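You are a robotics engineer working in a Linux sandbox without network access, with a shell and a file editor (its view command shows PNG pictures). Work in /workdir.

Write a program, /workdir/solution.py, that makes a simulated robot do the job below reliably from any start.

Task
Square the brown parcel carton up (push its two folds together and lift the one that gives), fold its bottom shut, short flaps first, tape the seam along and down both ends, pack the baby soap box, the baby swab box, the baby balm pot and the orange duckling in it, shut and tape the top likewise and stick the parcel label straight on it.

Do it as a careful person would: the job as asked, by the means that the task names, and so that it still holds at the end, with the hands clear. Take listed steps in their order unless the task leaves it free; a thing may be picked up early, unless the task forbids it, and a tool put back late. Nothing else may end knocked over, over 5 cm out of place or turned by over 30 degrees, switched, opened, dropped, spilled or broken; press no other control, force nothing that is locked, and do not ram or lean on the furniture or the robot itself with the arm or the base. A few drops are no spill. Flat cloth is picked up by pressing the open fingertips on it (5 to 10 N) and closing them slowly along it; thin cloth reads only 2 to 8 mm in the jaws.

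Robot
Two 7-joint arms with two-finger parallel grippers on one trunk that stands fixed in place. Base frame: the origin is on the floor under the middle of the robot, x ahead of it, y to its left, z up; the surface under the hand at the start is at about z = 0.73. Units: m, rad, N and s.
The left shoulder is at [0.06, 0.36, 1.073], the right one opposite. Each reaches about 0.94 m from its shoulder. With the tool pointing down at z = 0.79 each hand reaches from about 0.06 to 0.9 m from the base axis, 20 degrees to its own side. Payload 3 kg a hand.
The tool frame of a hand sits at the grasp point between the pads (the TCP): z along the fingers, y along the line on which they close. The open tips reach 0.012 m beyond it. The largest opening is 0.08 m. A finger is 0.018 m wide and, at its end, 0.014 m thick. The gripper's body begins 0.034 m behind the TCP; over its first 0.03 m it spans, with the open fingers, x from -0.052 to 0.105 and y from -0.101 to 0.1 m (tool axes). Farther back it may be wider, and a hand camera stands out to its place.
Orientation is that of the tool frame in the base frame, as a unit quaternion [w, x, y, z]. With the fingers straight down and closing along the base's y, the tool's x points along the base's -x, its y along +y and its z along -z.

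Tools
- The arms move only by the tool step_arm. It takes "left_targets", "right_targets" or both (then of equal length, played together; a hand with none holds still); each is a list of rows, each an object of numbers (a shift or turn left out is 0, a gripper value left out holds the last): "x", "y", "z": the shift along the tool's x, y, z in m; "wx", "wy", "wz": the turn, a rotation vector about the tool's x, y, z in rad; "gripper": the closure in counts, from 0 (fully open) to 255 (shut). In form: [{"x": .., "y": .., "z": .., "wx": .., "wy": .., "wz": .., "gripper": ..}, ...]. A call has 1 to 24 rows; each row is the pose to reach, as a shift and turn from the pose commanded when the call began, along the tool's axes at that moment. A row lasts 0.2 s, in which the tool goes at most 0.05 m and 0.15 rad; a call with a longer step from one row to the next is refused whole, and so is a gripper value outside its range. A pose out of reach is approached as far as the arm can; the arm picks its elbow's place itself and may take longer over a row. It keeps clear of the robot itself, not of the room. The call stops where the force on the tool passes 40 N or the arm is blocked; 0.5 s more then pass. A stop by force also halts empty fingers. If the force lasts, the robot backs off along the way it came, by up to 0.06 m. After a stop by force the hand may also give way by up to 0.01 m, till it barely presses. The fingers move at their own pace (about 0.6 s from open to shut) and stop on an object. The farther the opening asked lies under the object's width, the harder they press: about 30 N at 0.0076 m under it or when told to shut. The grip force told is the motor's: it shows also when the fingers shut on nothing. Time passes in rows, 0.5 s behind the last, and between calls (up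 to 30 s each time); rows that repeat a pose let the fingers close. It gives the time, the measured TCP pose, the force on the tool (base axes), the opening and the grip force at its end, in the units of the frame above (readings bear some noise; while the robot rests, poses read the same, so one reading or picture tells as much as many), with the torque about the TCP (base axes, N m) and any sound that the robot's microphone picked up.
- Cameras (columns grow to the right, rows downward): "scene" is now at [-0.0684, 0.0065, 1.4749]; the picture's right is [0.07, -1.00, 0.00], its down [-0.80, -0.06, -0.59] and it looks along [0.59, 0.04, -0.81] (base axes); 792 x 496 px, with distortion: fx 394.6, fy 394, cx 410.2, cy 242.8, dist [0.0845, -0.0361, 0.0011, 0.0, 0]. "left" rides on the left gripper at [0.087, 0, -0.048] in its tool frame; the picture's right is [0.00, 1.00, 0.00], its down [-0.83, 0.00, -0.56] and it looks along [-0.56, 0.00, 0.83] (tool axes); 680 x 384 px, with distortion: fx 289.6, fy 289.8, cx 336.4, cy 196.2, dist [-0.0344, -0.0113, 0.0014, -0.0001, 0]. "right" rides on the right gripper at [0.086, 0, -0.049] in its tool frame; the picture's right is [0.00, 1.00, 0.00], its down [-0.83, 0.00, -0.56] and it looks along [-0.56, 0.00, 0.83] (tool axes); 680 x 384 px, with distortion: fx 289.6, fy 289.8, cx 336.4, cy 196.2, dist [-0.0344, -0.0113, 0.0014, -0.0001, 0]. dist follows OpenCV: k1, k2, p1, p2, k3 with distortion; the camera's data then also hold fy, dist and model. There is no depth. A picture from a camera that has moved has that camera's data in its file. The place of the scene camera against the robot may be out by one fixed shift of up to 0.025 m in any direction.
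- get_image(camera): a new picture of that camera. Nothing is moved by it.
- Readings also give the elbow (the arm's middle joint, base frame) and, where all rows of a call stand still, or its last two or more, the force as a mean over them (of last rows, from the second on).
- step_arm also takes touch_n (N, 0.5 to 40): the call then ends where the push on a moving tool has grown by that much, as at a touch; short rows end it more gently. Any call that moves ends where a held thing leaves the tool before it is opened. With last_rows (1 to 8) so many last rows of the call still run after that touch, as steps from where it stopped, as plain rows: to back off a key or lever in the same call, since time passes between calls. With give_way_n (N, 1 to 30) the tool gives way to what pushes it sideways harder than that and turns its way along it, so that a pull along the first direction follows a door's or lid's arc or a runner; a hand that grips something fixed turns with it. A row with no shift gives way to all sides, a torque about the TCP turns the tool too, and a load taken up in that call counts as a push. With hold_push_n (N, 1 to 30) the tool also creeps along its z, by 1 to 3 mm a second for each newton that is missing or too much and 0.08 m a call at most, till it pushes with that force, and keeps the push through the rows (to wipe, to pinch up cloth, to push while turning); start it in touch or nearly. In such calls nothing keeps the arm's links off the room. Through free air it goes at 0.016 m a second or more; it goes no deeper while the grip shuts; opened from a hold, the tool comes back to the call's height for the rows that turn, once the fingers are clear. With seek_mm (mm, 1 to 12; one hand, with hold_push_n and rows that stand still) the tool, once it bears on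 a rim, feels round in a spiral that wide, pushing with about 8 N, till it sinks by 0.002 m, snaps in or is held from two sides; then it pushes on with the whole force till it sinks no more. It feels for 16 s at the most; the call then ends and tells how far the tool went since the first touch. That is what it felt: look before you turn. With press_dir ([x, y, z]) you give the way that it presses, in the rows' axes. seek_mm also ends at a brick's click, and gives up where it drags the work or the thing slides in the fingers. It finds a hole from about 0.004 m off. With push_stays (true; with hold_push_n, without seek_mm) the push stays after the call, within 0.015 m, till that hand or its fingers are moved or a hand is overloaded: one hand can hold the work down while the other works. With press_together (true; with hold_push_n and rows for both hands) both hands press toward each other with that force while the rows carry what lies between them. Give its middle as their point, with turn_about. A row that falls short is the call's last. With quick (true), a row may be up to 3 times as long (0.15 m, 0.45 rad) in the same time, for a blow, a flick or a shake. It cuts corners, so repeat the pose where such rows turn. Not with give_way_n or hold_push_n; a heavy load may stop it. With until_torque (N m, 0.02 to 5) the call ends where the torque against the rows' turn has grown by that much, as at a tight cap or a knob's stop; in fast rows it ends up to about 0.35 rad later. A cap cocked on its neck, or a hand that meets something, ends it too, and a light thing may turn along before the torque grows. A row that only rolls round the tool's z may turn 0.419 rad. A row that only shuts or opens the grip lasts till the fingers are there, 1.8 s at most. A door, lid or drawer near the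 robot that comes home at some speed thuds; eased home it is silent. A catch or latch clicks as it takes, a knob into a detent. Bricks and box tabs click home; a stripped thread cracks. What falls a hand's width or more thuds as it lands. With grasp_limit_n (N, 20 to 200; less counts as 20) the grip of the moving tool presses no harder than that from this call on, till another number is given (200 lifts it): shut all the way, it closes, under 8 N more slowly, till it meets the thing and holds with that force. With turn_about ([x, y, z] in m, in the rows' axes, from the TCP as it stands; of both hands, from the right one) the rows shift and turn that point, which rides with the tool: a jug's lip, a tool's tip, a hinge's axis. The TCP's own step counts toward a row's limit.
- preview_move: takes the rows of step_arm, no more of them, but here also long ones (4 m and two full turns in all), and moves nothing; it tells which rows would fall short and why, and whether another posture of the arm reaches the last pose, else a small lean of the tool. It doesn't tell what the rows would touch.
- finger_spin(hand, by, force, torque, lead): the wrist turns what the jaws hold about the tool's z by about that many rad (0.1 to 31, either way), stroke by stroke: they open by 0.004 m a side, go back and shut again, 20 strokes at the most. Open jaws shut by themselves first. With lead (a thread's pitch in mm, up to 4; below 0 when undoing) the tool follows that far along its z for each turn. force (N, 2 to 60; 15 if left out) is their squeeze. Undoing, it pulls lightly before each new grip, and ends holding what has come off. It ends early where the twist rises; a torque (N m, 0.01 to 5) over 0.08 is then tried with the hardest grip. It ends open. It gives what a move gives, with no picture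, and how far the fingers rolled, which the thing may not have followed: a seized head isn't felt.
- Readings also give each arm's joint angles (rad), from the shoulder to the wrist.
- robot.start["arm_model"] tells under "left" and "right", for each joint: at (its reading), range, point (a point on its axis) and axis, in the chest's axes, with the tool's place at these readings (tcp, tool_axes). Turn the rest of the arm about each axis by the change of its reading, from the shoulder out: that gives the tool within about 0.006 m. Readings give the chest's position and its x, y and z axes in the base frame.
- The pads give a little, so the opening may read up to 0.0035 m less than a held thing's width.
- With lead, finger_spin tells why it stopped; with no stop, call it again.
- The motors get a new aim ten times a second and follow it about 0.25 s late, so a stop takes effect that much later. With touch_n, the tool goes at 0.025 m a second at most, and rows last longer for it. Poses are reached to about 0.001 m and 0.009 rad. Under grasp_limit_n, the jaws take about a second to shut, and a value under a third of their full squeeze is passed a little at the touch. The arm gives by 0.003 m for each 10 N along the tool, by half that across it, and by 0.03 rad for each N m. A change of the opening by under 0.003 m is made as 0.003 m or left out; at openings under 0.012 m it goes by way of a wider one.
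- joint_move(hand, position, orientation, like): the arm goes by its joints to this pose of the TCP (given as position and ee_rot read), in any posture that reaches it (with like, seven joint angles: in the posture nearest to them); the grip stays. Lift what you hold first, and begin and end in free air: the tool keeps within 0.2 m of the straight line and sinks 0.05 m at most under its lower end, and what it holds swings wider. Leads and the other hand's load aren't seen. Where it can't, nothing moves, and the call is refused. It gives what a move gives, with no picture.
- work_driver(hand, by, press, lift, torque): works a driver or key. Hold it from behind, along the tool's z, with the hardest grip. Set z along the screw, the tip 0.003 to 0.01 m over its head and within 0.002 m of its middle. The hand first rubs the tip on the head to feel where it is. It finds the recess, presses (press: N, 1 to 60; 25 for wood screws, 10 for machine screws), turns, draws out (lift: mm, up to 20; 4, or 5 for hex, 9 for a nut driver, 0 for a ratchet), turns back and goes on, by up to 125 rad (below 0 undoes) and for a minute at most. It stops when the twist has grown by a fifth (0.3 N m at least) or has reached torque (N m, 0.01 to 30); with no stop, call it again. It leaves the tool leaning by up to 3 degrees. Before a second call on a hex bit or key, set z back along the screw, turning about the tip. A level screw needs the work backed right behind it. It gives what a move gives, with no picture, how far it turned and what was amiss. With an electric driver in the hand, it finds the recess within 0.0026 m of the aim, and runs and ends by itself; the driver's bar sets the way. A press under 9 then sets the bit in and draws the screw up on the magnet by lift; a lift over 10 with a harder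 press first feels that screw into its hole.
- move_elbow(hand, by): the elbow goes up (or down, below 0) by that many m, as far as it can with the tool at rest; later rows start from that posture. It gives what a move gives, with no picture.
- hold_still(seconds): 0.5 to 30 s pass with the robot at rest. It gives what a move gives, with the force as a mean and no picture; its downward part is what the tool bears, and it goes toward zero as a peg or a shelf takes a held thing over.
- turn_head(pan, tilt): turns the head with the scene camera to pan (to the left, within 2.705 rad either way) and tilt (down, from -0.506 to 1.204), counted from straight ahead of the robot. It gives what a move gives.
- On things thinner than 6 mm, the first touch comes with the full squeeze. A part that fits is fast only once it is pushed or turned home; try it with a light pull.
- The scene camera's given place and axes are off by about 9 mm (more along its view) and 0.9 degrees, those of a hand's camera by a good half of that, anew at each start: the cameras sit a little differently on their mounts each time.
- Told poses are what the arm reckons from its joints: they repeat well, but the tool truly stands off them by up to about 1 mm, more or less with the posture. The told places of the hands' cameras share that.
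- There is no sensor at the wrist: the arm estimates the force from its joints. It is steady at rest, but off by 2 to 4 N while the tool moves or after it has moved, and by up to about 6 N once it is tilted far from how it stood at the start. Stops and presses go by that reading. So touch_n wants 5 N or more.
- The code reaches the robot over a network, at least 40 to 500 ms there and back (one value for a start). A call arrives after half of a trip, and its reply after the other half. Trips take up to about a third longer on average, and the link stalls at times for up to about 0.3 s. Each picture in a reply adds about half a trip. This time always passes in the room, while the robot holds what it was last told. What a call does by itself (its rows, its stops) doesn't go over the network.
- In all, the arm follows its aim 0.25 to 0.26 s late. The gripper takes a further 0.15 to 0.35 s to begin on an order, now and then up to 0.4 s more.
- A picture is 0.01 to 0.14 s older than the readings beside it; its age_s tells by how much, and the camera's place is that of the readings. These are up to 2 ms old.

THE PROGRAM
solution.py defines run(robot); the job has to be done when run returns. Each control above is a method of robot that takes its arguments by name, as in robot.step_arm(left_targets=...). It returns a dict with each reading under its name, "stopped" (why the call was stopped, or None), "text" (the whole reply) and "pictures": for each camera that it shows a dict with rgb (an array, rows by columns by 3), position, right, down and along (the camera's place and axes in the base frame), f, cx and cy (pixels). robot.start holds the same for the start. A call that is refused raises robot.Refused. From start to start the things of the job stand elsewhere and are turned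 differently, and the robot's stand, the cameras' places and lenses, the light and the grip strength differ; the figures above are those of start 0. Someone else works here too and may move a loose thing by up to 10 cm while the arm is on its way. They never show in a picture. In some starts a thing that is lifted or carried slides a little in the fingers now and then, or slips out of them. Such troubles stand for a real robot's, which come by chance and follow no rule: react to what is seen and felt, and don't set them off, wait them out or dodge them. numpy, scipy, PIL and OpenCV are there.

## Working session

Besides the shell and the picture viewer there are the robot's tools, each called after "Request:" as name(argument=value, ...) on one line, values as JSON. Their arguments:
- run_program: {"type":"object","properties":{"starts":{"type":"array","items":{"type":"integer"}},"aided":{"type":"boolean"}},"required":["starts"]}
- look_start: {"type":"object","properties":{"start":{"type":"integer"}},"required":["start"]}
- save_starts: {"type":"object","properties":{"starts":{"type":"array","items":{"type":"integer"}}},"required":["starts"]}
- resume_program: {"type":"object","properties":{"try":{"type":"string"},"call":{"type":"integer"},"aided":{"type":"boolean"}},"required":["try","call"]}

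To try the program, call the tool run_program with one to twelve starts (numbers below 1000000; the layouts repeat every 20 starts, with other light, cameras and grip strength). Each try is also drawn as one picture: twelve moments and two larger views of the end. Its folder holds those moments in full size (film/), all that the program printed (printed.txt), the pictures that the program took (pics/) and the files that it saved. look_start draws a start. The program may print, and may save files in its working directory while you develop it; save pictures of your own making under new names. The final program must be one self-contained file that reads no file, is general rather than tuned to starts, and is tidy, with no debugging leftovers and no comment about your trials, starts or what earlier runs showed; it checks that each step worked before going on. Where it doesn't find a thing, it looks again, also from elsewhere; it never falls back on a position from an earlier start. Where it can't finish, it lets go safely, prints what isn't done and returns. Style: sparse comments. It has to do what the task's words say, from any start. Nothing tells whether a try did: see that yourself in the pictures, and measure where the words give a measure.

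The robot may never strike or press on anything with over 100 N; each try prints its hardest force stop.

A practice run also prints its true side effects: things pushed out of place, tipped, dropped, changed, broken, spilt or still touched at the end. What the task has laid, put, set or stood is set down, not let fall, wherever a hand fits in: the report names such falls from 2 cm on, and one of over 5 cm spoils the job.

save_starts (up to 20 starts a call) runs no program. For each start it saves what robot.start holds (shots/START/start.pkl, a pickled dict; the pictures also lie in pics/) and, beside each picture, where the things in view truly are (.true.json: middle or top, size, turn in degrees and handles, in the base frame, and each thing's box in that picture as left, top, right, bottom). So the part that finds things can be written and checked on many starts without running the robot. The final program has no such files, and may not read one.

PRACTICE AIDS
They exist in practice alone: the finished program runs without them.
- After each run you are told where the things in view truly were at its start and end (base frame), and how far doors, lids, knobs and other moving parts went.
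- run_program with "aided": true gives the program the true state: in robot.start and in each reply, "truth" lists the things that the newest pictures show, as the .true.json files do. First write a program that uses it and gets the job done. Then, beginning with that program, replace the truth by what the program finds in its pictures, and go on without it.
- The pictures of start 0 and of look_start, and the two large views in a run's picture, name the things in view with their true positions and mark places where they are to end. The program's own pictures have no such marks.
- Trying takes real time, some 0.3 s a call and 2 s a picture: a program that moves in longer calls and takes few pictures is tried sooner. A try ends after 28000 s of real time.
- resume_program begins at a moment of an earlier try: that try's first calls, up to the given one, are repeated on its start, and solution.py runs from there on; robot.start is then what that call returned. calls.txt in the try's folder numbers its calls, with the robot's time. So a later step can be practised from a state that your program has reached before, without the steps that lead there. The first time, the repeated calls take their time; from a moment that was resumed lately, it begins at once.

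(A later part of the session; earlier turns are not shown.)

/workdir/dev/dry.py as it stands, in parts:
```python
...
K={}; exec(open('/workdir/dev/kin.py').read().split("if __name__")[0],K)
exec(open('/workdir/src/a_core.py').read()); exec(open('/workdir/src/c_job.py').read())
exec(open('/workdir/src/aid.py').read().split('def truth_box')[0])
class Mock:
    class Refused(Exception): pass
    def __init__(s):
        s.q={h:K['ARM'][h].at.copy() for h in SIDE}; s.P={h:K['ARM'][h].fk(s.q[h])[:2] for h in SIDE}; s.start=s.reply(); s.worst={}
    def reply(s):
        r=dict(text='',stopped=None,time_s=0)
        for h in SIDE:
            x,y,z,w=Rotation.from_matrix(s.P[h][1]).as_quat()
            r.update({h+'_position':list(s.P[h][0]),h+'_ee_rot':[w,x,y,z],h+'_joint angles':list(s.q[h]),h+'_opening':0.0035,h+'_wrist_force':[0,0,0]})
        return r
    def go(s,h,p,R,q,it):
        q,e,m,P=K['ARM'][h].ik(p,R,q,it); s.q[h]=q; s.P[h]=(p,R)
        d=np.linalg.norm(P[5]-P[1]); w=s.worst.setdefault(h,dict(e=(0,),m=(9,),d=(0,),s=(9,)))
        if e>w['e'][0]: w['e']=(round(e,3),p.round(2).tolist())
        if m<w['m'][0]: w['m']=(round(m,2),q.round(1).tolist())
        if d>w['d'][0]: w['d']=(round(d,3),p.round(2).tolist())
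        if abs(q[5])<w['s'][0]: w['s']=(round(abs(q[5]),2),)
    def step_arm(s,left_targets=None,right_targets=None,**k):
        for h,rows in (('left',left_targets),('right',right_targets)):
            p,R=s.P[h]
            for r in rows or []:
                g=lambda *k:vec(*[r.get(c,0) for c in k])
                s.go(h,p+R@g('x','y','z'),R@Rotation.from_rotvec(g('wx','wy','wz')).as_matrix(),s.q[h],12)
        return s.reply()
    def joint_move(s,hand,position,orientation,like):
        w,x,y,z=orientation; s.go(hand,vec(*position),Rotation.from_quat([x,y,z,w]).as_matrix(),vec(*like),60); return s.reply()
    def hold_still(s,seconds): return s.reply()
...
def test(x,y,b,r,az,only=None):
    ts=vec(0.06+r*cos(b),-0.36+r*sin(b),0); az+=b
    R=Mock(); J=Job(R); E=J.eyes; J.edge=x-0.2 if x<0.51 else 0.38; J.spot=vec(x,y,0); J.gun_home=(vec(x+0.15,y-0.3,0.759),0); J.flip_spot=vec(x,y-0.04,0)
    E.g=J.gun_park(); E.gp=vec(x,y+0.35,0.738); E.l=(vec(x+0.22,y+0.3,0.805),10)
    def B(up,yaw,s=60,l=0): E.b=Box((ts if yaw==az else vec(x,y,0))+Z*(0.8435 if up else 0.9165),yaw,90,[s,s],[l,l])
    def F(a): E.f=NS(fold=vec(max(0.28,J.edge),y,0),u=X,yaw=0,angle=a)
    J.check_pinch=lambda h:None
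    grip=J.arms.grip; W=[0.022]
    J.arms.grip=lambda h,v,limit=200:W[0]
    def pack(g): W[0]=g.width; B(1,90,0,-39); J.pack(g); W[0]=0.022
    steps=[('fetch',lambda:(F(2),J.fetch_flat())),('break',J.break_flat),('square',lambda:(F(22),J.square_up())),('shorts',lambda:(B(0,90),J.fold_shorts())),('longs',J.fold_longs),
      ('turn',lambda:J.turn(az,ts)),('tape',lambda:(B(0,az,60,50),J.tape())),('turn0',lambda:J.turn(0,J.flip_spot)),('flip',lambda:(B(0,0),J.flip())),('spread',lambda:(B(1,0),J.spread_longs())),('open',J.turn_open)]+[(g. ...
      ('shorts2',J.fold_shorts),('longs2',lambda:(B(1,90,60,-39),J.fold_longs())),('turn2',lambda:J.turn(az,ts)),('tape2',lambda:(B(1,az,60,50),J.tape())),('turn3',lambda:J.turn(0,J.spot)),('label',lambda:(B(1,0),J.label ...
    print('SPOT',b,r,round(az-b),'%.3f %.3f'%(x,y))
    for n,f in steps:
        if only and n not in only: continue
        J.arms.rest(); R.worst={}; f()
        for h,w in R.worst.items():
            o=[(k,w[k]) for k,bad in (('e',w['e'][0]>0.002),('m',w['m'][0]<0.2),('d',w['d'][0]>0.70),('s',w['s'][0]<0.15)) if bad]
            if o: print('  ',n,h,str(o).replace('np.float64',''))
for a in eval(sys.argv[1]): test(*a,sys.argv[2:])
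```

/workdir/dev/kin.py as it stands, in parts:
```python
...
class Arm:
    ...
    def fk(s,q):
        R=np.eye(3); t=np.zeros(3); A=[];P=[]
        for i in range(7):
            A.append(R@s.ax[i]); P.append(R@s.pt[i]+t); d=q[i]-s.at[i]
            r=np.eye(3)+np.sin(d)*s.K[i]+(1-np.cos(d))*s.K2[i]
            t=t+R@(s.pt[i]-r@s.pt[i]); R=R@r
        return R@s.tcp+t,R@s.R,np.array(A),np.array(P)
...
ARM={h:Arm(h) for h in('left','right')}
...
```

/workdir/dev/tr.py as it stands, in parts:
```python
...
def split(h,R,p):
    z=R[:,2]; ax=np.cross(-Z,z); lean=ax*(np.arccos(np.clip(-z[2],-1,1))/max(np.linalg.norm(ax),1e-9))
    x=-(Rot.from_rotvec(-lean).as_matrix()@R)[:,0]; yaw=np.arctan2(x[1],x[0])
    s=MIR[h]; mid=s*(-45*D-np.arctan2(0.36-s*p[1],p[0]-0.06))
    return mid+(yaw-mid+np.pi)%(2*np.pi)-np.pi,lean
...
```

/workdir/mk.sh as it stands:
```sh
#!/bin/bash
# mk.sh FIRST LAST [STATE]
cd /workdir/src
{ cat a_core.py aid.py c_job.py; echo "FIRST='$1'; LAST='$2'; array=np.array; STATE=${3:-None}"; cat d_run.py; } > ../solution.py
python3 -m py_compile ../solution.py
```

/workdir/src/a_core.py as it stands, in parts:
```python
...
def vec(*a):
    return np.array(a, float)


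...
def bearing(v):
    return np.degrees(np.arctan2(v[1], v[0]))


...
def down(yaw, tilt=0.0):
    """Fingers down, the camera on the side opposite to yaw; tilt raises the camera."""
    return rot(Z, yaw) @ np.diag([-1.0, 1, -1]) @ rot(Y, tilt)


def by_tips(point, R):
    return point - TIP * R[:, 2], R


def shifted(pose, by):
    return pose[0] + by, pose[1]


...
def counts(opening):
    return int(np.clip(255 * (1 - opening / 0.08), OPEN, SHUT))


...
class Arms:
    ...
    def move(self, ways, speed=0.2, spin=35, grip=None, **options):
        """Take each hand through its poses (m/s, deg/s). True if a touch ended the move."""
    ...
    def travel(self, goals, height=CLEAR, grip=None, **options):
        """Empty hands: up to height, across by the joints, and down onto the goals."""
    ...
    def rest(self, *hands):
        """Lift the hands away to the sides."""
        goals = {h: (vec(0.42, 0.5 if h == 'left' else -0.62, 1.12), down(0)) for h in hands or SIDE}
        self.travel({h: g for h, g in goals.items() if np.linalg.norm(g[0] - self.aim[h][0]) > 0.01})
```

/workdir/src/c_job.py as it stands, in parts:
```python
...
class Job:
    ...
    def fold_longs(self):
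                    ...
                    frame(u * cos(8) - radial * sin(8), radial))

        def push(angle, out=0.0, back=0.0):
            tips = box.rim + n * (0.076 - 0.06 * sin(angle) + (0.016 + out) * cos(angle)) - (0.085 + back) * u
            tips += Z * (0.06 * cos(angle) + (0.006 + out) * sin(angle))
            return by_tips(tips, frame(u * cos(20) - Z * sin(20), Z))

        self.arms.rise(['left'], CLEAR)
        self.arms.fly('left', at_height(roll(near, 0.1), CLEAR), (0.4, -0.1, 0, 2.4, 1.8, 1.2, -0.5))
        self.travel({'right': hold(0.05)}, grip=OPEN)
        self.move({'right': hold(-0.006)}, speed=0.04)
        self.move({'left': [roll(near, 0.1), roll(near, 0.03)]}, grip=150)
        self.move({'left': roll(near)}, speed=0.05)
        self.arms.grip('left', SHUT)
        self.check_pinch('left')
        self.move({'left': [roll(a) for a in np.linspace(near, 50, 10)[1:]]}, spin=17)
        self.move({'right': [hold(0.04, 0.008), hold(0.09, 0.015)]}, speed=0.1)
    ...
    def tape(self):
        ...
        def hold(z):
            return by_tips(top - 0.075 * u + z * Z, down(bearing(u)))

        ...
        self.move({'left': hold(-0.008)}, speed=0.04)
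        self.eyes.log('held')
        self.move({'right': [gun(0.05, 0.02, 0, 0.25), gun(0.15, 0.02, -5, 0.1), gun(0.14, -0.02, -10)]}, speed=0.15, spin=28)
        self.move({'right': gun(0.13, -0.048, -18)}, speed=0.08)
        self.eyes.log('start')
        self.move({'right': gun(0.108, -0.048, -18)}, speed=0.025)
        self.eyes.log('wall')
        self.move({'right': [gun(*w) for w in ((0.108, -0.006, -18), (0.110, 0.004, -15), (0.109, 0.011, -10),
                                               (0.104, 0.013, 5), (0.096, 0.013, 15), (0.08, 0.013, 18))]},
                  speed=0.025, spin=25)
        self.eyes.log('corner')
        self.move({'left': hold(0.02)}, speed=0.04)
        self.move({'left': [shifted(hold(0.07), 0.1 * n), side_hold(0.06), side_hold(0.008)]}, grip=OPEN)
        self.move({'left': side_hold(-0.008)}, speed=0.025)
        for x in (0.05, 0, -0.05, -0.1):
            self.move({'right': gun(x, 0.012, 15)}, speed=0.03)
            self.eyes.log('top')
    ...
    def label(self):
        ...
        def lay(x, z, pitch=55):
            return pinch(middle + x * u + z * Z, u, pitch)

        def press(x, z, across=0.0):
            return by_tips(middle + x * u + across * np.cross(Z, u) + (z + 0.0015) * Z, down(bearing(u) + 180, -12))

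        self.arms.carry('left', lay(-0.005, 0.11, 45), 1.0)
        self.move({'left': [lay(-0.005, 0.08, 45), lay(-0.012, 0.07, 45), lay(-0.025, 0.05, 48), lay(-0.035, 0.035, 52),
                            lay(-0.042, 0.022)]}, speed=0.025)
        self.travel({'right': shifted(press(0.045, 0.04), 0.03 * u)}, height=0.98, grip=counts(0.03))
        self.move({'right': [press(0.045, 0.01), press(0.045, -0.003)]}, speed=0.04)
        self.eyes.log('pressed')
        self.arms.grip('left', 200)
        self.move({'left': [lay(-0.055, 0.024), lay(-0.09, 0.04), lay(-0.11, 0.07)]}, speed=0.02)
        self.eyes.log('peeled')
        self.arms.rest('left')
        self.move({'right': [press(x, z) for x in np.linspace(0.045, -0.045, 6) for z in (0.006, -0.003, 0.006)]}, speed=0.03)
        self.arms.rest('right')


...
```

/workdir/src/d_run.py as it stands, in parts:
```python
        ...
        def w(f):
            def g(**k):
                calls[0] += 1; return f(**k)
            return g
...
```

Request:
run_program(starts=[19], aided=true)

```text
start 19: the program ran to its end; ended at 338 s after 152 calls; force stops 0; side effects: pc carton back bottom is still touched; pc carton front bottom is still touched; pc gun is still touched; picture: runs/067_start19/film.png
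truly, at the start (base frame, m): brown parcel carton middle [0.496, -0.112, 0.732], turned 0.0 degrees; baby soap box middle [0.394, 0.339, 0.754], turned 5.0 degrees; brown parcel carton inside top [0.496, -0.162, 0.808], turned 0.0 degrees; baby swab box middle [0.516, 0.272, 0.759], turned 15.0 degrees; baby balm pot middle [0.411, 0.252, 0.758], turned -79.0 degrees; orange duckling middle [0.5, 0.359, 0.761], turned -149.0 degrees; parcel label middle [0.673, 0.147, 0.805], turned -67.0 degrees; brown parcel carton left bottom flap middle [0.466, -0.202, 0.738], turned to 0.0 degrees (shut 90.0, open 0.0); brown parcel carton left wall middle [0.465, -0.112, 0.738], turned to 2.0 degrees (shut 90.0, open 0.0); brown parcel carton front bottom flap middle [0.496, -0.206, 0.732], turned to 0.0 degrees (shut 90.0, open 0.0); brown parcel carton back bottom flap middle [0.646, -0.206, 0.741], turned to 0.0 degrees (shut 90.0, open 0.0); brown parcel carton back wall middle [0.645, -0.112, 0.741], turned to 178.0 degrees (shut 90.0, open 0.0); brown parcel carton left top flap middle [0.465, -0.022, 0.738], turned to 0.0 degrees (shut 90.0, open 0.0); gift board middle [0.457, 0.307, 0.734], turned -79.0 degrees; brown parcel carton front top flap middle [0.495, -0.018, 0.732], turned to 0.0 degrees (shut 90.0, open 0.0); blue tape gun middle [0.467, -0.401, 0.759], turned -7.0 degrees
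truly, at the end (base frame, m): brown parcel carton middle [0.43, -0.103, 0.861], turned -146.0 degrees; baby soap box middle [0.394, 0.339, 0.754], turned 5.0 degrees; brown parcel carton inside top [0.472, -0.167, 0.911], turned -146.0 degrees; baby swab box middle [0.516, 0.272, 0.759], turned 15.0 degrees; baby balm pot middle [0.411, 0.252, 0.758], turned -79.0 degrees; orange duckling middle [0.5, 0.359, 0.761], turned -149.0 degrees; parcel label middle [0.673, 0.147, 0.805], turned -67.0 degrees; brown parcel carton right bottom flap middle [0.415, -0.206, 0.913], turned to 90.0 degrees (shut 90.0, open 0.0); blue tape gun middle [0.548, -0.124, 1.082], turned 1.0 degrees; brown parcel carton right wall middle [0.383, -0.227, 0.861], turned to 89.7 degrees (shut 90.0, open 0.0); brown parcel carton back bottom flap middle [0.493, -0.2, 0.917], turned to 90.3 degrees (shut 90.0, open 0.0); brown parcel carton front bottom flap middle [0.451, -0.135, 0.917], turned to 90.3 degrees (shut 90.0, open 0.0); brown parcel carton back wall middle [0.514, -0.232, 0.861], turned to 90.3 degrees (shut 90.0, open 0.0); brown parcel carton left bottom flap middle [0.529, -0.129, 0.913], turned to 90.0 degrees (shut 90.0, open 0.0); brown parcel carton right top flap middle [0.384, -0.226, 0.772], turned to 0.9 degrees (shut 90.0, open 0.0); brown parcel carton left wall middle [0.561, -0.108, 0.861], turned to 89.7 degrees (shut 90.0, open 0.0)
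truly, parts that move: brown parcel carton left bottom flap turns from 90 (shut) to 0 (open) degrees: 0 at the start, 0 to 112.7 on the way, 90 at the end; brown parcel carton left wall turns from 90 (shut) to 0 (open) degrees: 2 at the start, 2 to 135 on the way, 89.7 at the end; brown parcel carton front bottom flap turns from 90 (shut) to 0 (open) degrees: 0 at the start, -0.1 to 90.3 on the way, 90.3 at the end; brown parcel carton back bottom flap turns from 90 (shut) to 0 (open) degrees: 0 at the start, -16.1 to 90.3 on the way, 90.3 at the end; brown parcel carton back wall turns from 90 (shut) to 0 (open) degrees: 178 at the start, 45 to 178 on the way, 90.3 at the end; brown parcel carton left top flap turns from 90 (shut) to 0 (open) degrees: 0 at the start, -1.8 to 0 on the way, -1.3 at the end; brown parcel carton front top flap turns from 90 (shut) to 0 (open) degrees: 0 at the start, -0.1 to 2.3 on the way, 0.2 at the end; brown parcel carton back top flap turns from 90 (shut) to 0 (open) degrees: 0 at the start, -0.8 to 2 on the way, 1.2 at the end
 baw=120 lw=60 (0.0, 1) [0.388, -0.21, 0.81] L [-10.1, -3.8, -3.5] 0.0 R [9.3, -3.6, 10.1] 0.0  
== square call 51 t=106
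  flat [0.389, -0.159, 0.732] 0.0 0 20.9
  lifted  babof=-3 baw=156 lw=24 (0.0, 43) [0.393, -0.229, 1.002] L [0.5, -1.7, -2.0] 0.0 R [1.8, 1.0, 2.0] 0.0035  
  over  babof=-5 baw=45 lw=135 (-135.0, 83) [0.306, -0.181, 1.001] L [0.9, 4.1, -3.1] 0.0 R [1.4, -7.6, -1.0] 0.0042  
  stand  baw=91 lw=89 (-90.0, 88) [0.46, -0.157, 0.915] L [-0.5, -1.8, -2.4] 0.0 R [-0.1, -1.8, 2.4] 0.0035  
== shorts call 77 t=173
  box [ 0.464  -0.1606  0.9165] -89.0 90 wall 88.8 [-0.0, -0.1] [0.1, -2.1] {}
  shorts  baw=90 lbof=113 lw=90 rbof=115 rw=90 (-90.0, 90) [0.464, -0.16, 0.911] L [2.1, -0.4, 1.2] 0.08 R [2.2, -0.3, 7.5] 0.08  
== longs call 90 t=201
  box [ 0.464  -0.16    0.9165] -90.0 90 wall 90.0 [63.3, 64.5] [0.1, -2.1] {}
  rolled l[2.6,-0.8,-2.0,2.3,1.6,0.8,1.6] baw=90 fbof=70 lbof=88 lw=90 rbof=88 rw=90 (-90.0, 90) [0.465, -0.161, 0.911] L [1.5, -1.4, 0.1] 0.0032 R [1.2, -1.6, 0.4] 0.0797  
  pushed l[2.6,-0.8,-1.9,2.2,1.6,0.4,0.4] babof=90 baw=91 fbof=90 lbof=90 lw=89 rbof=90 rw=89 (-89.0, 90) [0.465, -0.16, 0.911] L [1.1, -1.3, 7.4] 0.0 R [0.3, -2.2, 17.5] 0.0797  
== turn call 115 t=255
  box [ 0.472  -0.16    0.9165] -91.0 90 wall 89.2 [87.6, 87.2] [52.1, 45.0] {}
  turned  babof=45 baw=91 fbof=52 lbof=88 lw=89 rbof=87 rw=89 (-146.0, 90) [0.472, -0.166, 0.911] L [-3.0, 2.1, -1.6] 0.0794 R [3.9, -4.7, 2.4] 0.0797  
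== tape call 128 t=284
  box [ 0.4713 -0.1664  0.9165] -146.0 90 wall 89.4 [87.5, 87.0] [52.0, 44.9] {}
  gun [0.466, -0.61, 0.759] 0.0 0
  held  babof=90 baw=90 fbof=90 lbof=90 lw=90 rbof=90 rw=90 (-146.0, 90) [0.472, -0.167, 0.911] L [-0.4, -2.4, 11.8] 0.0634 R [0.5, -0.5, -2.2] 0.0221  
  start  babof=90 baw=90 fbof=90 lbof=90 lw=90 rbof=90 rw=90 (-146.0, 90) [0.472, -0.167, 0.911] L [0.4, -1.8, 12.0] 0.0634 R [-0.1, 0.0, 0.9] 0.0221  
  wall  babof=90 baw=90 fbof=90 lbof=90 lw=90 rbof=90 rw=90 (-146.0, 90) [0.472, -0.168, 0.911] L [-0.5, -2.2, 12.2] 0.0634 R [5.9, 3.4, 0.5] 0.0227  
SETBACK tape right hand out of reach, approached as far as the arm can: row 20 (row 20: the arm would meet the other arm; short by 0.003 m and 0.0 rad) [1.197, 0.52, -0.204, 1.721, 0.126, 0.913, 1.534] [-0.038, 0.122, 0.119, 2.04, 1.068, 1.705, 0.557] [ 0.41   -0.2091  0.9308] [ 0.5198 -0.1339  1.1142]
  x  babof=90 baw=90 fbof=90 lbof=90 lw=90 rbof=90 rw=90 (-146.0, 90) [0.472, -0.167, 0.911] L [-0.5, -1.8, 12.1] 0.0637 R [1.8, 1.4, 1.2] 0.0221
```

```bash
cd /workdir; cat > dev/coll.py <<'E'
import numpy as np
def parts(arm,q):
    t,R,A,P=arm.fk(np.array(q)); z=R[:,2]
    L=lambda a,b:np.linspace(a,b,9)
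    return dict(upper=L(P[1],P[3]),fore=L(P[3],P[5]),w6=L(P[5],t-0.21*z),flange=L(t-0.25*z,t-0.1*z),hand=L(t-0.065*z-0.08*R[:,1],t-0.065*z+0.08*R[:,1]),cam=L(t-0.06*z,t-0.06*z+0.085*R[:,0]))
RAD=dict(upper=0.065,fore=0.065,w6=0.055,flange=0.05,hand=0.03,cam=0.02)
def gaps(ARM,ql,qr):
    a,b=parts(ARM['left'],ql),parts(ARM['right'],qr)
    return sorted((round(float(np.linalg.norm(a[i][:,None]-b[j],axis=2).min()-RAD[i]-RAD[j]),3),i,j) for i in a for j in b)
if __name__=='__main__':
    K={}; exec(open('/workdir/dev/kin.py').read().split("if __name__")[0],K)
    print(gaps(K['ARM'],[1.047,0.131,0.208,2.154,-0.171,0.836,1.367],[0.311,0.499,-0.005,1.873,0.003,0.77,0.3])[:3])
    print(gaps(K['ARM'],[1.197, 0.52, -0.204, 1.721, 0.126, 0.913, 1.534],[-0.038, 0.122, 0.119, 2.04, 1.068, 1.705, 0.557])[:3])
    print(gaps(K['ARM'],[-0.194, -0.286, 0.948, 2.335, 0.325, 0.958, 0.974],[0.106, -0.065, 0.347, 1.998, -0.084, 1.557, -0.332])[:3])
    t,R,A,P=K['ARM']['left'].fk(K['ARM']['left'].at); print(t,P)
E
python3 dev/coll.py; grep -n -A40 "^def tape" $(grep -l "^def tape" dev/*.py | xargs ls -t | head -1) | cut -c1-220 | head -50
```

```text
[(0.026, 'flange', 'upper'), (0.032, 'w6', 'upper'), (0.037, 'flange', 'fore')]
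[(-0.002, 'flange', 'hand'), (-0.001, 'w6', 'hand'), (0.04, 'flange', 'cam')]
[(0.013, 'hand', 'hand'), (0.045, 'flange', 'hand'), (0.068, 'hand', 'flange')]
[0.5657 0.3586 1.0732] [[0.06   0.36   1.0729]
 [0.06   0.36   1.0729]
 [0.0208 0.3587 1.3865]
 [0.1027 0.3586 1.3967]
 [0.4778 0.3585 1.2803]
 [0.4778 0.3585 1.2803]
 [0.5658 0.3585 1.1732]]grep: dev: Is a directory
```

```bash
cd /workdir; python3 - <<'E'
s=open('dev/dry.py').read()
s=s.replace("class Mock:","exec(open('/workdir/dev/coll.py').read().split('if __name__')[0])\nclass Mock:")
s=s.replace("""        for h,rows in (('left',left_targets),('right',right_targets)):
            p,R=s.P[h]
            for r in rows or []:
                g=lambda *k:vec(*[r.get(c,0) for c in k])
                s.go(h,p+R@g('x','y','z'),R@Rotation.from_rotvec(g('wx','wy','wz')).as_matrix(),s.q[h],12)
""","""        P0=dict(s.P)
        for i in range(len(left_targets or right_targets)):
            for h,rows in (('left',left_targets),('right',right_targets)):
                if not rows: continue
                p,R=P0[h]; r=rows[i]
                g=lambda *k:vec(*[r.get(c,0) for c in k])
                s.go(h,p+R@g('x','y','z'),R@Rotation.from_rotvec(g('wx','wy','wz')).as_matrix(),s.q[h],12)
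            G=gaps(K['ARM'],s.q['left'],s.q['right'])[0]
            if G[0]<s.gap[0]: s.gap=G+(s.P['left'][0].round(2).tolist(),s.P['right'][0].round(2).tolist())
""").replace("R.worst={}; f()","R.worst={}; R.gap=(9,); f()\n        if R.gap[0]<0.06: print('  ',n,'GAP',R.gap)").replace("s.start=s.reply();","s.start=s.reply(); s.gap=(9,);")
s=s.replace(",('s',w['s'][0]<0.15))",")")
open('dev/dry.py','w').write(s)
s=open('src/c_job.py').read()
s=s.replace("return by_tips(top - 0.075 * u + z * Z, down(bearing(u)))","return by_tips(top - 0.075 * u + (z + 0.001) * Z, down(bearing(u), -8))")
s=s.replace("(0.096, 0.013, 15), (0.08, 0.013, 18))]","(0.096, 0.013, 15), (0.08, 0.013, 15))]")
s=s.replace("(0.4, -0.1, 0, 2.4, 1.8, 1.2, -0.5)","(-0.3, 0.5, 0.9, 2.3, 1.6, 0.9, 0.4)")
open('src/c_job.py','w').write(s)
E
python3 dev/dry.py "[(0.46,-0.16,25,0.447,9),(0.46,-0.245,17,0.447,9)]" | grep -v "square right"
```

```text
SPOT 25 0.447 9 0.460 -0.160
   break left [('m', ((0.18), [0.8, -0.1, 0.3, 2.9, -0.1, 0.4, 1.2]))]
   square GAP (0.011, 'flange', 'hand', [0.36, -0.04, 0.99], [0.44, -0.09, 1.06])
   longs GAP (0.017, 'cam', 'hand', [0.43, -0.06, 0.95], [0.46, -0.16, 0.94])
   turn GAP (0.043, 'flange', 'fore', [0.34, -0.16, 0.97], [0.58, -0.16, 0.97])
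   tape GAP (-0.02, 'flange', 'fore', [0.4, -0.21, 0.92], [0.65, -0.05, 1.03])
   tape right [('m', ((0.16), [-0.5, -0.3, -0.1, 2.9, 0.7, 1.8, -0.6]))]
   longs2 GAP (0.017, 'cam', 'hand', [0.43, -0.06, 0.88], [0.46, -0.16, 0.86])
   longs2 left [('m', ((0.16), [0.4, -0.4, 0.1, 2.9, 2.0, 1.2, -0.1]))]
   tape2 GAP (0.007, 'flange', 'fore', [0.4, -0.21, 0.85], [0.65, -0.05, 0.96])
   tape2 right [('m', ((0.16), [-0.4, -0.1, -0.1, 2.9, 0.7, 1.7, -0.7]))]
   label GAP (-0.023, 'hand', 'fore', [0.35, -0.13, 1.05], [0.51, -0.13, 0.86])
SPOT 17 0.447 9 0.460 -0.245
   break GAP (0.035, 'flange', 'upper', [0.24, -0.24, 0.84], [0.66, -0.24, 0.88])
   square GAP (0.011, 'flange', 'hand', [0.36, -0.12, 0.99], [0.44, -0.17, 1.06])
   longs GAP (0.017, 'cam', 'hand', [0.43, -0.15, 0.95], [0.46, -0.24, 0.94])
   turn GAP (0.019, 'flange', 'fore', [0.34, -0.24, 0.97], [0.58, -0.25, 0.97])
   tape GAP (-0.022, 'flange', 'fore', [0.42, -0.26, 0.92], [0.68, -0.13, 1.03])
   tape right [('m', ((0.16), [-0.6, -0.3, -0.2, 2.9, 0.7, 1.8, -0.6]))]
   baby soap box left [('d', ((0.702), [0.44, -0.24, 1.0]))]
   longs2 GAP (0.017, 'cam', 'hand', [0.43, -0.15, 0.88], [0.46, -0.24, 0.86])
   turn2 GAP (0.053, 'flange', 'fore', [0.34, -0.24, 0.89], [0.58, -0.25, 0.89])
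   tape2 GAP (0.006, 'flange', 'fore', [0.42, -0.26, 0.85], [0.68, -0.13, 0.96])
   tape2 right [('m', ((0.16), [-0.5, -0.2, -0.2, 2.9, 0.7, 1.7, -0.7]))]
   label GAP (-0.046, 'hand', 'fore', [0.35, -0.22, 1.05], [0.51, -0.22, 0.86])
```

```bash
cd /workdir; python3 - <<'E'
s=open('src/c_job.py').read()
s=s.replace("return by_tips(top - 0.075 * u + (z + 0.001) * Z, down(bearing(u), -8))","return by_tips(top - 0.085 * u + z * Z, down(bearing(u)))")
s=s.replace("(0.096, 0.013, 15), (0.08, 0.013, 15))]","(0.096, 0.013, 14), (0.08, 0.013, 14))]")
s=s.replace("""        self.travel({'right': shifted(press(0.045, 0.04), 0.03 * u)}, height=0.98, grip=counts(0.03))
        self.move({'right': [press(0.045, 0.01), press(0.045, -0.003)]}, speed=0.04)""","""        self.travel({'right': press(0.1, 0.06, -0.22)}, height=0.98, grip=counts(0.03))
        self.move({'right': press(0.075, 0.04)}, speed=0.1)
        self.move({'right': [press(0.045, 0.01), press(0.045, -0.003)]}, speed=0.04)""")
s=s.replace("""        self.arms.rest('left')
        self.move({'right': [press(x, z)""","""        self.move({'left': shifted(lay(-0.11, 0.07), 0.25 * Y)})
        self.arms.rest('left')
        self.move({'right': [press(x, z)""")
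open('src/c_job.py','w').write(s)
E
python3 dev/dry.py "[(0.46,-0.16,25,0.447,9),(0.46,-0.245,17,0.447,9)]" label tape; ./mk.sh tape flip "$(grep STATE runs/067_start19/printed.txt | cut -c7- | sed 's/np.float64//g')"; grep -n "no way\|STATE" runs/067_start19/printed.txt
```

```text
SPOT 25 0.447 9 0.460 -0.160
   tape GAP (-0.019, 'flange', 'fore', [0.39, -0.22, 0.92], [0.65, -0.05, 1.03])
   tape right [('m', ((0.16), [-0.5, -0.3, -0.1, 2.9, 0.7, 1.8, -0.6]))]
   label GAP (0.002, 'hand', 'flange', [0.42, -0.13, 0.87], [0.51, -0.13, 0.87])
   label left [('m', ((0.1), [0.6, -0.5, 0.1, 2.9, -1.0, 0.4, 0.0]))]
SPOT 17 0.447 9 0.460 -0.245
   tape GAP (-0.021, 'flange', 'fore', [0.41, -0.27, 0.92], [0.68, -0.13, 1.03])
   tape right [('m', ((0.16), [-0.6, -0.3, -0.2, 2.9, 0.7, 1.8, -0.6]))]
   label GAP (0.002, 'hand', 'flange', [0.42, -0.22, 0.87], [0.51, -0.21, 0.87])
5:STATE {'edge': np.float64(0.2770273317602354), 'spot': array([ 0.46, -0.16,  0.  ]), 'gun_home': (array([ 0.6009, -0.4678,  0.759 ]), -7.0), 'tape_yaw': np.float64(34.0), 'tape_spot': array([ 0.4651, -0.1711,  0.    ]), 'flip_spot': array([ 0.48, -0.16,  0.  ])}
```

Request:
resume_program(try="067_start19", call=128, aided=true)

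```text
start 19: the program ran to its end; ended at 483 s after 83 calls; force stops 0; side effects: none; picture: runs/068_start19/film.png
truly, at the start (base frame, m): brown parcel carton middle [0.496, -0.112, 0.732], turned 0.0 degrees; baby soap box middle [0.394, 0.339, 0.754], turned 5.0 degrees; brown parcel carton inside top [0.496, -0.162, 0.808], turned 0.0 degrees; baby swab box middle [0.516, 0.272, 0.759], turned 15.0 degrees; baby balm pot middle [0.411, 0.252, 0.758], turned -79.0 degrees; orange duckling middle [0.5, 0.359, 0.761], turned -149.0 degrees; parcel label middle [0.673, 0.147, 0.805], turned -67.0 degrees; brown parcel carton left bottom flap middle [0.466, -0.202, 0.738], turned to 0.0 degrees (shut 90.0, open 0.0); brown parcel carton left wall middle [0.465, -0.112, 0.738], turned to 2.0 degrees (shut 90.0, open 0.0); brown parcel carton front bottom flap middle [0.496, -0.206, 0.732], turned to 0.0 degrees (shut 90.0, open 0.0); brown parcel carton back bottom flap middle [0.646, -0.206, 0.741], turned to 0.0 degrees (shut 90.0, open 0.0); brown parcel carton back wall middle [0.645, -0.112, 0.741], turned to 178.0 degrees (shut 90.0, open 0.0); brown parcel carton left top flap middle [0.465, -0.022, 0.738], turned to 0.0 degrees (shut 90.0, open 0.0); gift board middle [0.457, 0.307, 0.734], turned -79.0 degrees; brown parcel carton front top flap middle [0.495, -0.018, 0.732], turned to 0.0 degrees (shut 90.0, open 0.0); blue tape gun middle [0.467, -0.401, 0.759], turned -7.0 degrees
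truly, at the end (base frame, m): brown parcel carton middle [0.481, -0.323, 0.885], turned 1.0 degrees; baby soap box middle [0.394, 0.339, 0.754], turned 5.0 degrees; baby swab box middle [0.516, 0.272, 0.759], turned 15.0 degrees; baby balm pot middle [0.411, 0.252, 0.758], turned -79.0 degrees; orange duckling middle [0.5, 0.359, 0.761], turned -149.0 degrees; parcel label middle [0.673, 0.147, 0.805], turned -67.0 degrees; brown parcel carton front top flap middle [0.482, -0.417, 0.885], turned to 1.0 degrees (shut 90.0, open 0.0); brown parcel carton front bottom flap middle [0.48, -0.243, 0.856], turned to 51.2 degrees (shut 90.0, open 0.0); brown parcel carton left bottom flap middle [0.411, -0.27, 0.809], turned to 87.0 degrees (shut 90.0, open 0.0); brown parcel carton left wall middle [0.374, -0.324, 0.808], turned to 89.9 degrees (shut 90.0, open 0.0); brown parcel carton right wall middle [0.588, -0.322, 0.808], turned to 89.9 degrees (shut 90.0, open 0.0); brown parcel carton right top flap middle [0.588, -0.412, 0.809], turned to 0.9 degrees (shut 90.0, open 0.0); brown parcel carton left top flap middle [0.374, -0.414, 0.808], turned to -1.3 degrees (shut 90.0, open 0.0); brown parcel carton back bottom flap middle [0.48, -0.243, 0.761], turned to 51.1 degrees (shut 90.0, open 0.0); brown parcel carton back wall middle [0.481, -0.323, 0.732], turned to 90.1 degrees (shut 90.0, open 0.0); brown parcel carton back top flap middle [0.482, -0.417, 0.732], turned to 0.9 degrees (shut 90.0, open 0.0)
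truly, parts that move: brown parcel carton left bottom flap turns from 90 (shut) to 0 (open) degrees: 0 at the start, 0 to 112.7 on the way, 87 at the end; brown parcel carton left wall turns from 90 (shut) to 0 (open) degrees: 2 at the start, 2 to 135 on the way, 89.9 at the end; brown parcel carton front bottom flap turns from 90 (shut) to 0 (open) degrees: 0 at the start, -0.1 to 90.3 on the way, 51.2 at the end; brown parcel carton back bottom flap turns from 90 (shut) to 0 (open) degrees: 0 at the start, -16.1 to 90.3 on the way, 51.1 at the end; brown parcel carton back wall turns from 90 (shut) to 0 (open) degrees: 178 at the start, 45 to 178 on the way, 90.1 at the end; brown parcel carton left top flap turns from 90 (shut) to 0 (open) degrees: 0 at the start, -1.8 to 0 on the way, -1.3 at the end; brown parcel carton front top flap turns from 90 (shut) to 0 (open) degrees: 0 at the start, -0.1 to 2.3 on the way, 1 at the end; brown parcel carton back top flap turns from 90 (shut) to 0 (open) degrees: 0 at the start, -0.8 to 2 on the way, 0.9 at the end
(-0.114, 0.01, 20)  babof=87 baw=90 fbof=78 lbof=90 lw=90 rbof=90 rw=90 (-146.0, 90)  L [0.6, -1.5, 16.3] 0.08 R [2.8, 2.5, 4.6] 0.0221  
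  (-0.12, 0.008, 25)  babof=53 baw=89 fbof=78 lbof=89 lw=91 rbof=89 rw=91 (-146.0, 90)  L [0.8, -1.3, 16.0] 0.08 R [0.1, 1.3, 1.1] 0.0221  
  (-0.131, 0.001, 35)  babof=53 baw=89 fbof=78 lbof=89 lw=91 rbof=89 rw=91 (-146.0, 90)  L [1.5, -1.7, 15.2] 0.08 R [2.0, 2.5, 2.6] 0.0221  
  (-0.132, -0.018, 55)  babof=53 baw=89 fbof=78 lbof=89 lw=91 rbof=89 rw=91 (-146.0, 90)  L [1.1, -2.1, 15.4] 0.08 R [1.1, 1.2, 2.0] 0.0221  
  (-0.122, -0.018, 55)  babof=53 baw=89 fbof=78 lbof=89 lw=91 rbof=89 rw=91 (-146.0, 90)  L [1.1, -2.1, 15.4] 0.08 R [-0.1, 0.6, 2.0] 0.0221  
  (-0.119, -0.028, 55)  babof=53 baw=89 fbof=78 lbof=89 lw=91 rbof=89 rw=91 (-146.0, 90)  L [1.4, -1.8, 15.1] 0.08 R [-0.7, 0.1, 2.7] 0.0221  
  (-0.118, -0.054, 55)  babof=53 baw=88 fbof=78 lbof=88 lw=92 rbof=89 rw=92 (-146.0, 90)  L [1.4, -1.9, 15.3] 0.08 R [-2.4, 0.0, 4.2] 0.0221  
  (-0.13, -0.054, 55)  babof=53 baw=88 fbof=78 lbof=88 lw=92 rbof=89 rw=92 (-146.0, 90)  L [0.9, -1.8, 15.5] 0.08 R [1.9, 2.4, 1.6] 0.0221  
  (-0.145, -0.05, 45)  babof=53 baw=88 fbof=78 lbof=88 lw=92 rbof=89 rw=92 (-146.0, 90)  L [1.0, -2.2, 15.1] 0.08 R [0.6, 1.8, 0.5] 0.0221  
  (-0.155, -0.04, 30)  babof=53 baw=88 fbof=78 lbof=88 lw=92 rbof=89 rw=92 (-146.0, 90)  L [1.1, -2.5, 14.8] 0.08 R [1.3, 0.2, 1.2] 0.0221  
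  (-0.16, 0, 15)  babof=53 baw=88 fbof=78 lbof=88 lw=92 rbof=89 rw=92 (-146.0, 90)  L [0.5, -1.7, 15.5] 0.08 R [1.0, 0.0, 1.0] 0.0221  
  (-0.17, 0.04, 10)  babof=53 baw=88 fbof=78 lbof=88 lw=92 rbof=89 rw=92 (-146.0, 90)  L [1.3, -2.1, 15.1] 0.08 R [0.6, 0.4, -0.1] 0.0221  
== park call 48 t=394
== turn0 call 52 t=406
  box [ 0.4743 -0.1661  0.9165] -146.0 90 wall 91.2 [88.1, 88.1] [52.7, 52.6] {}
  turned  babof=52 baw=89 fbof=53 lbof=88 lw=91 rbof=88 rw=91 (180.0, 90) [0.456, -0.16, 0.911] L [1.0, 7.0, -2.4] 0.08 R [1.3, -8.1, 2.3] 0.08  
== flip call 65 t=433
  box [ 0.4573 -0.16    0.9165] -180.0 90 wall 91.0 [88.0, 88.0] [52.6, 52.5] {}
  clamp  babof=52 baw=90 fbof=52 lbof=88 lw=90 rbof=88 rw=90 (-180.0, 90) [0.457, -0.16, 0.911] L [1.9, 11.1, -3.1] 0.08 R [1.3, -13.3, 5.4] 0.08  
  over  babof=50 baw=90 fbof=50 lbof=87 lw=90 rbof=87 rw=90 (0.0, 90) [0.482, -0.16, 0.835] L [1.5, 12.7, -3.5] 0.08 R [4.9, -10.5, 6.1] 0.08  
  down  babof=90 baw=89 fbof=90 lbof=90 lw=91 rbof=90 rw=91 (0.0, 90) [0.483, -0.16, 0.738] L [2.1, 13.3, 7.1] 0.08 R [1.6, -11.3, 14.2] 0.08
```

```bash
cd /workdir; cut -c1-250 $(ls -d runs/* | tail -1)/printed.txt | head -24
```

```text
== tape call 1 t=284
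  box [ 0.4713 -0.1664  0.9165] -146.0 90 wall 89.4 [87.5, 87.0] [52.0, 44.9] {}
  gun [0.466, -0.61, 0.759] 0.0 0
  held  babof=90 baw=90 fbof=90 lbof=90 rbof=90 rw=90 (-146.0, 90)  L [0.6, -2.1, 11.2] 0.0634 R [1.9, -0.6, -2.5] 0.0221  
  start  babof=90 baw=90 fbof=90 lbof=90 rbof=90 rw=90 (-146.0, 90)  L [0.6, -2.6, 10.9] 0.0634 R [-0.9, -0.3, 1.5] 0.0221  
  wall  babof=90 baw=90 fbof=90 lbof=90 lw=90 rbof=90 rw=90 (-146.0, 90)  L [-1.0, -3.0, 11.1] 0.0634 R [5.3, 3.0, 0.9] 0.0224  
  corner  babof=90 baw=90 fbof=90 lbof=90 rbof=90 rw=90 (-146.0, 90)  L [0.6, -1.1, 10.3] 0.0634 R [0.2, 1.7, 0.4] 0.0221  
  top  babof=90 baw=91 fbof=76 lbof=90 lw=89 rbof=90 rw=89 (-146.0, 90)  L [1.7, -2.4, 15.4] 0.08 R [1.5, 1.8, 5.7] 0.0221  
  top  babof=90 baw=91 fbof=77 lbof=90 lw=89 rbof=90 rw=89 (-146.0, 90)  L [1.5, -2.2, 15.2] 0.08 R [1.8, 2.4, 4.8] 0.0221  
  top  babof=90 baw=91 fbof=77 lbof=90 lw=89 rbof=90 rw=89 (-146.0, 90)  L [1.5, -2.1, 15.2] 0.08 R [1.1, 1.6, 4.8] 0.0221  
  top  babof=90 baw=91 fbof=77 lbof=90 lw=89 rbof=90 rw=89 (-146.0, 90)  L [1.7, -2.3, 15.2] 0.08 R [1.8, 2.1, 4.9] 0.0221  
  (-0.108, 0.011, 18)  babof=87 baw=90 fbof=78 lbof=90 lw=90 rbof=90 rw=90 (-146.0, 90)  L [1.2, -1.7, 15.5] 0.08 R [-0.4, 0.5, 5.1] 0.0221  
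  (-0.114, 0.01, 20)  babof=87 baw=90 fbof=78 lbof=90 lw=90 rbof=90 rw=90 (-146.0, 90)  L [0.6, -1.5, 16.3] 0.08 R [2.8, 2.5, 4.6] 0.0221  
  (-0.12, 0.008, 25)  babof=53 baw=89 fbof=78 lbof=89 lw=91 rbof=89 rw=91 (-146.0, 90)  L [0.8, -1.3, 16.0] 0.08 R [0.1, 1.3, 1.1] 0.0221  
  (-0.131, 0.001, 35)  babof=53 baw=89 fbof=78 lbof=89 lw=91 rbof=89 rw=91 (-146.0, 90)  L [1.5, -1.7, 15.2] 0.08 R [2.0, 2.5, 2.6] 0.0221  
  (-0.132, -0.018, 55)  babof=53 baw=89 fbof=78 lbof=89 lw=91 rbof=89 rw=91 (-146.0, 90)  L [1.1, -2.1, 15.4] 0.08 R [1.1, 1.2, 2.0] 0.0221  
  (-0.122, -0.018, 55)  babof=53 baw=89 fbof=78 lbof=89 lw=91 rbof=89 rw=91 (-146.0, 90)  L [1.1, -2.1, 15.4] 0.08 R [-0.1, 0.6, 2.0] 0.0221  
  (-0.119, -0.028, 55)  babof=53 baw=89 fbof=78 lbof=89 lw=91 rbof=89 rw=91 (-146.0, 90)  L [1.4, -1.8, 15.1] 0.08 R [-0.7, 0.1, 2.7] 0.0221  
  (-0.118, -0.054, 55)  babof=53 baw=88 fbof=78 lbof=88 lw=92 rbof=89 rw=92 (-146.0, 90)  L [1.4, -1.9, 15.3] 0.08 R [-2.4, 0.0, 4.2] 0.0221  
  (-0.13, -0.054, 55)  babof=53 baw=88 fbof=78 lbof=88 lw=92 rbof=89 rw=92 (-146.0, 90)  L [0.9, -1.8, 15.5] 0.08 R [1.9, 2.4, 1.6] 0.0221  
  (-0.145, -0.05, 45)  babof=53 baw=88 fbof=78 lbof=88 lw=92 rbof=89 rw=92 (-146.0, 90)  L [1.0, -2.2, 15.1] 0.08 R [0.6, 1.8, 0.5] 0.0221  
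  (-0.155, -0.04, 30)  babof=53 baw=88 fbof=78 lbof=88 lw=92 rbof=89 rw=92 (-146.0, 90)  L [1.1, -2.5, 14.8] 0.08 R [1.3, 0.2, 1.2] 0.0221  
  (-0.16, 0, 15)  babof=53 baw=88 fbof=78 lbof=88 lw=92 rbof=89 rw=92 (-146.0, 90)  L [0.5, -1.7, 15.5] 0.08 R [1.0, 0.0, 1.0] 0.0221  
  (-0.17, 0.04, 10)  babof=53 baw=88 fbof=78 lbof=88 lw=92 rbof=89 rw=92 (-146.0, 90)  L [1.3, -2.1, 15.1] 0.08 R [0.6, 0.4, -0.1] 0.0221  
```

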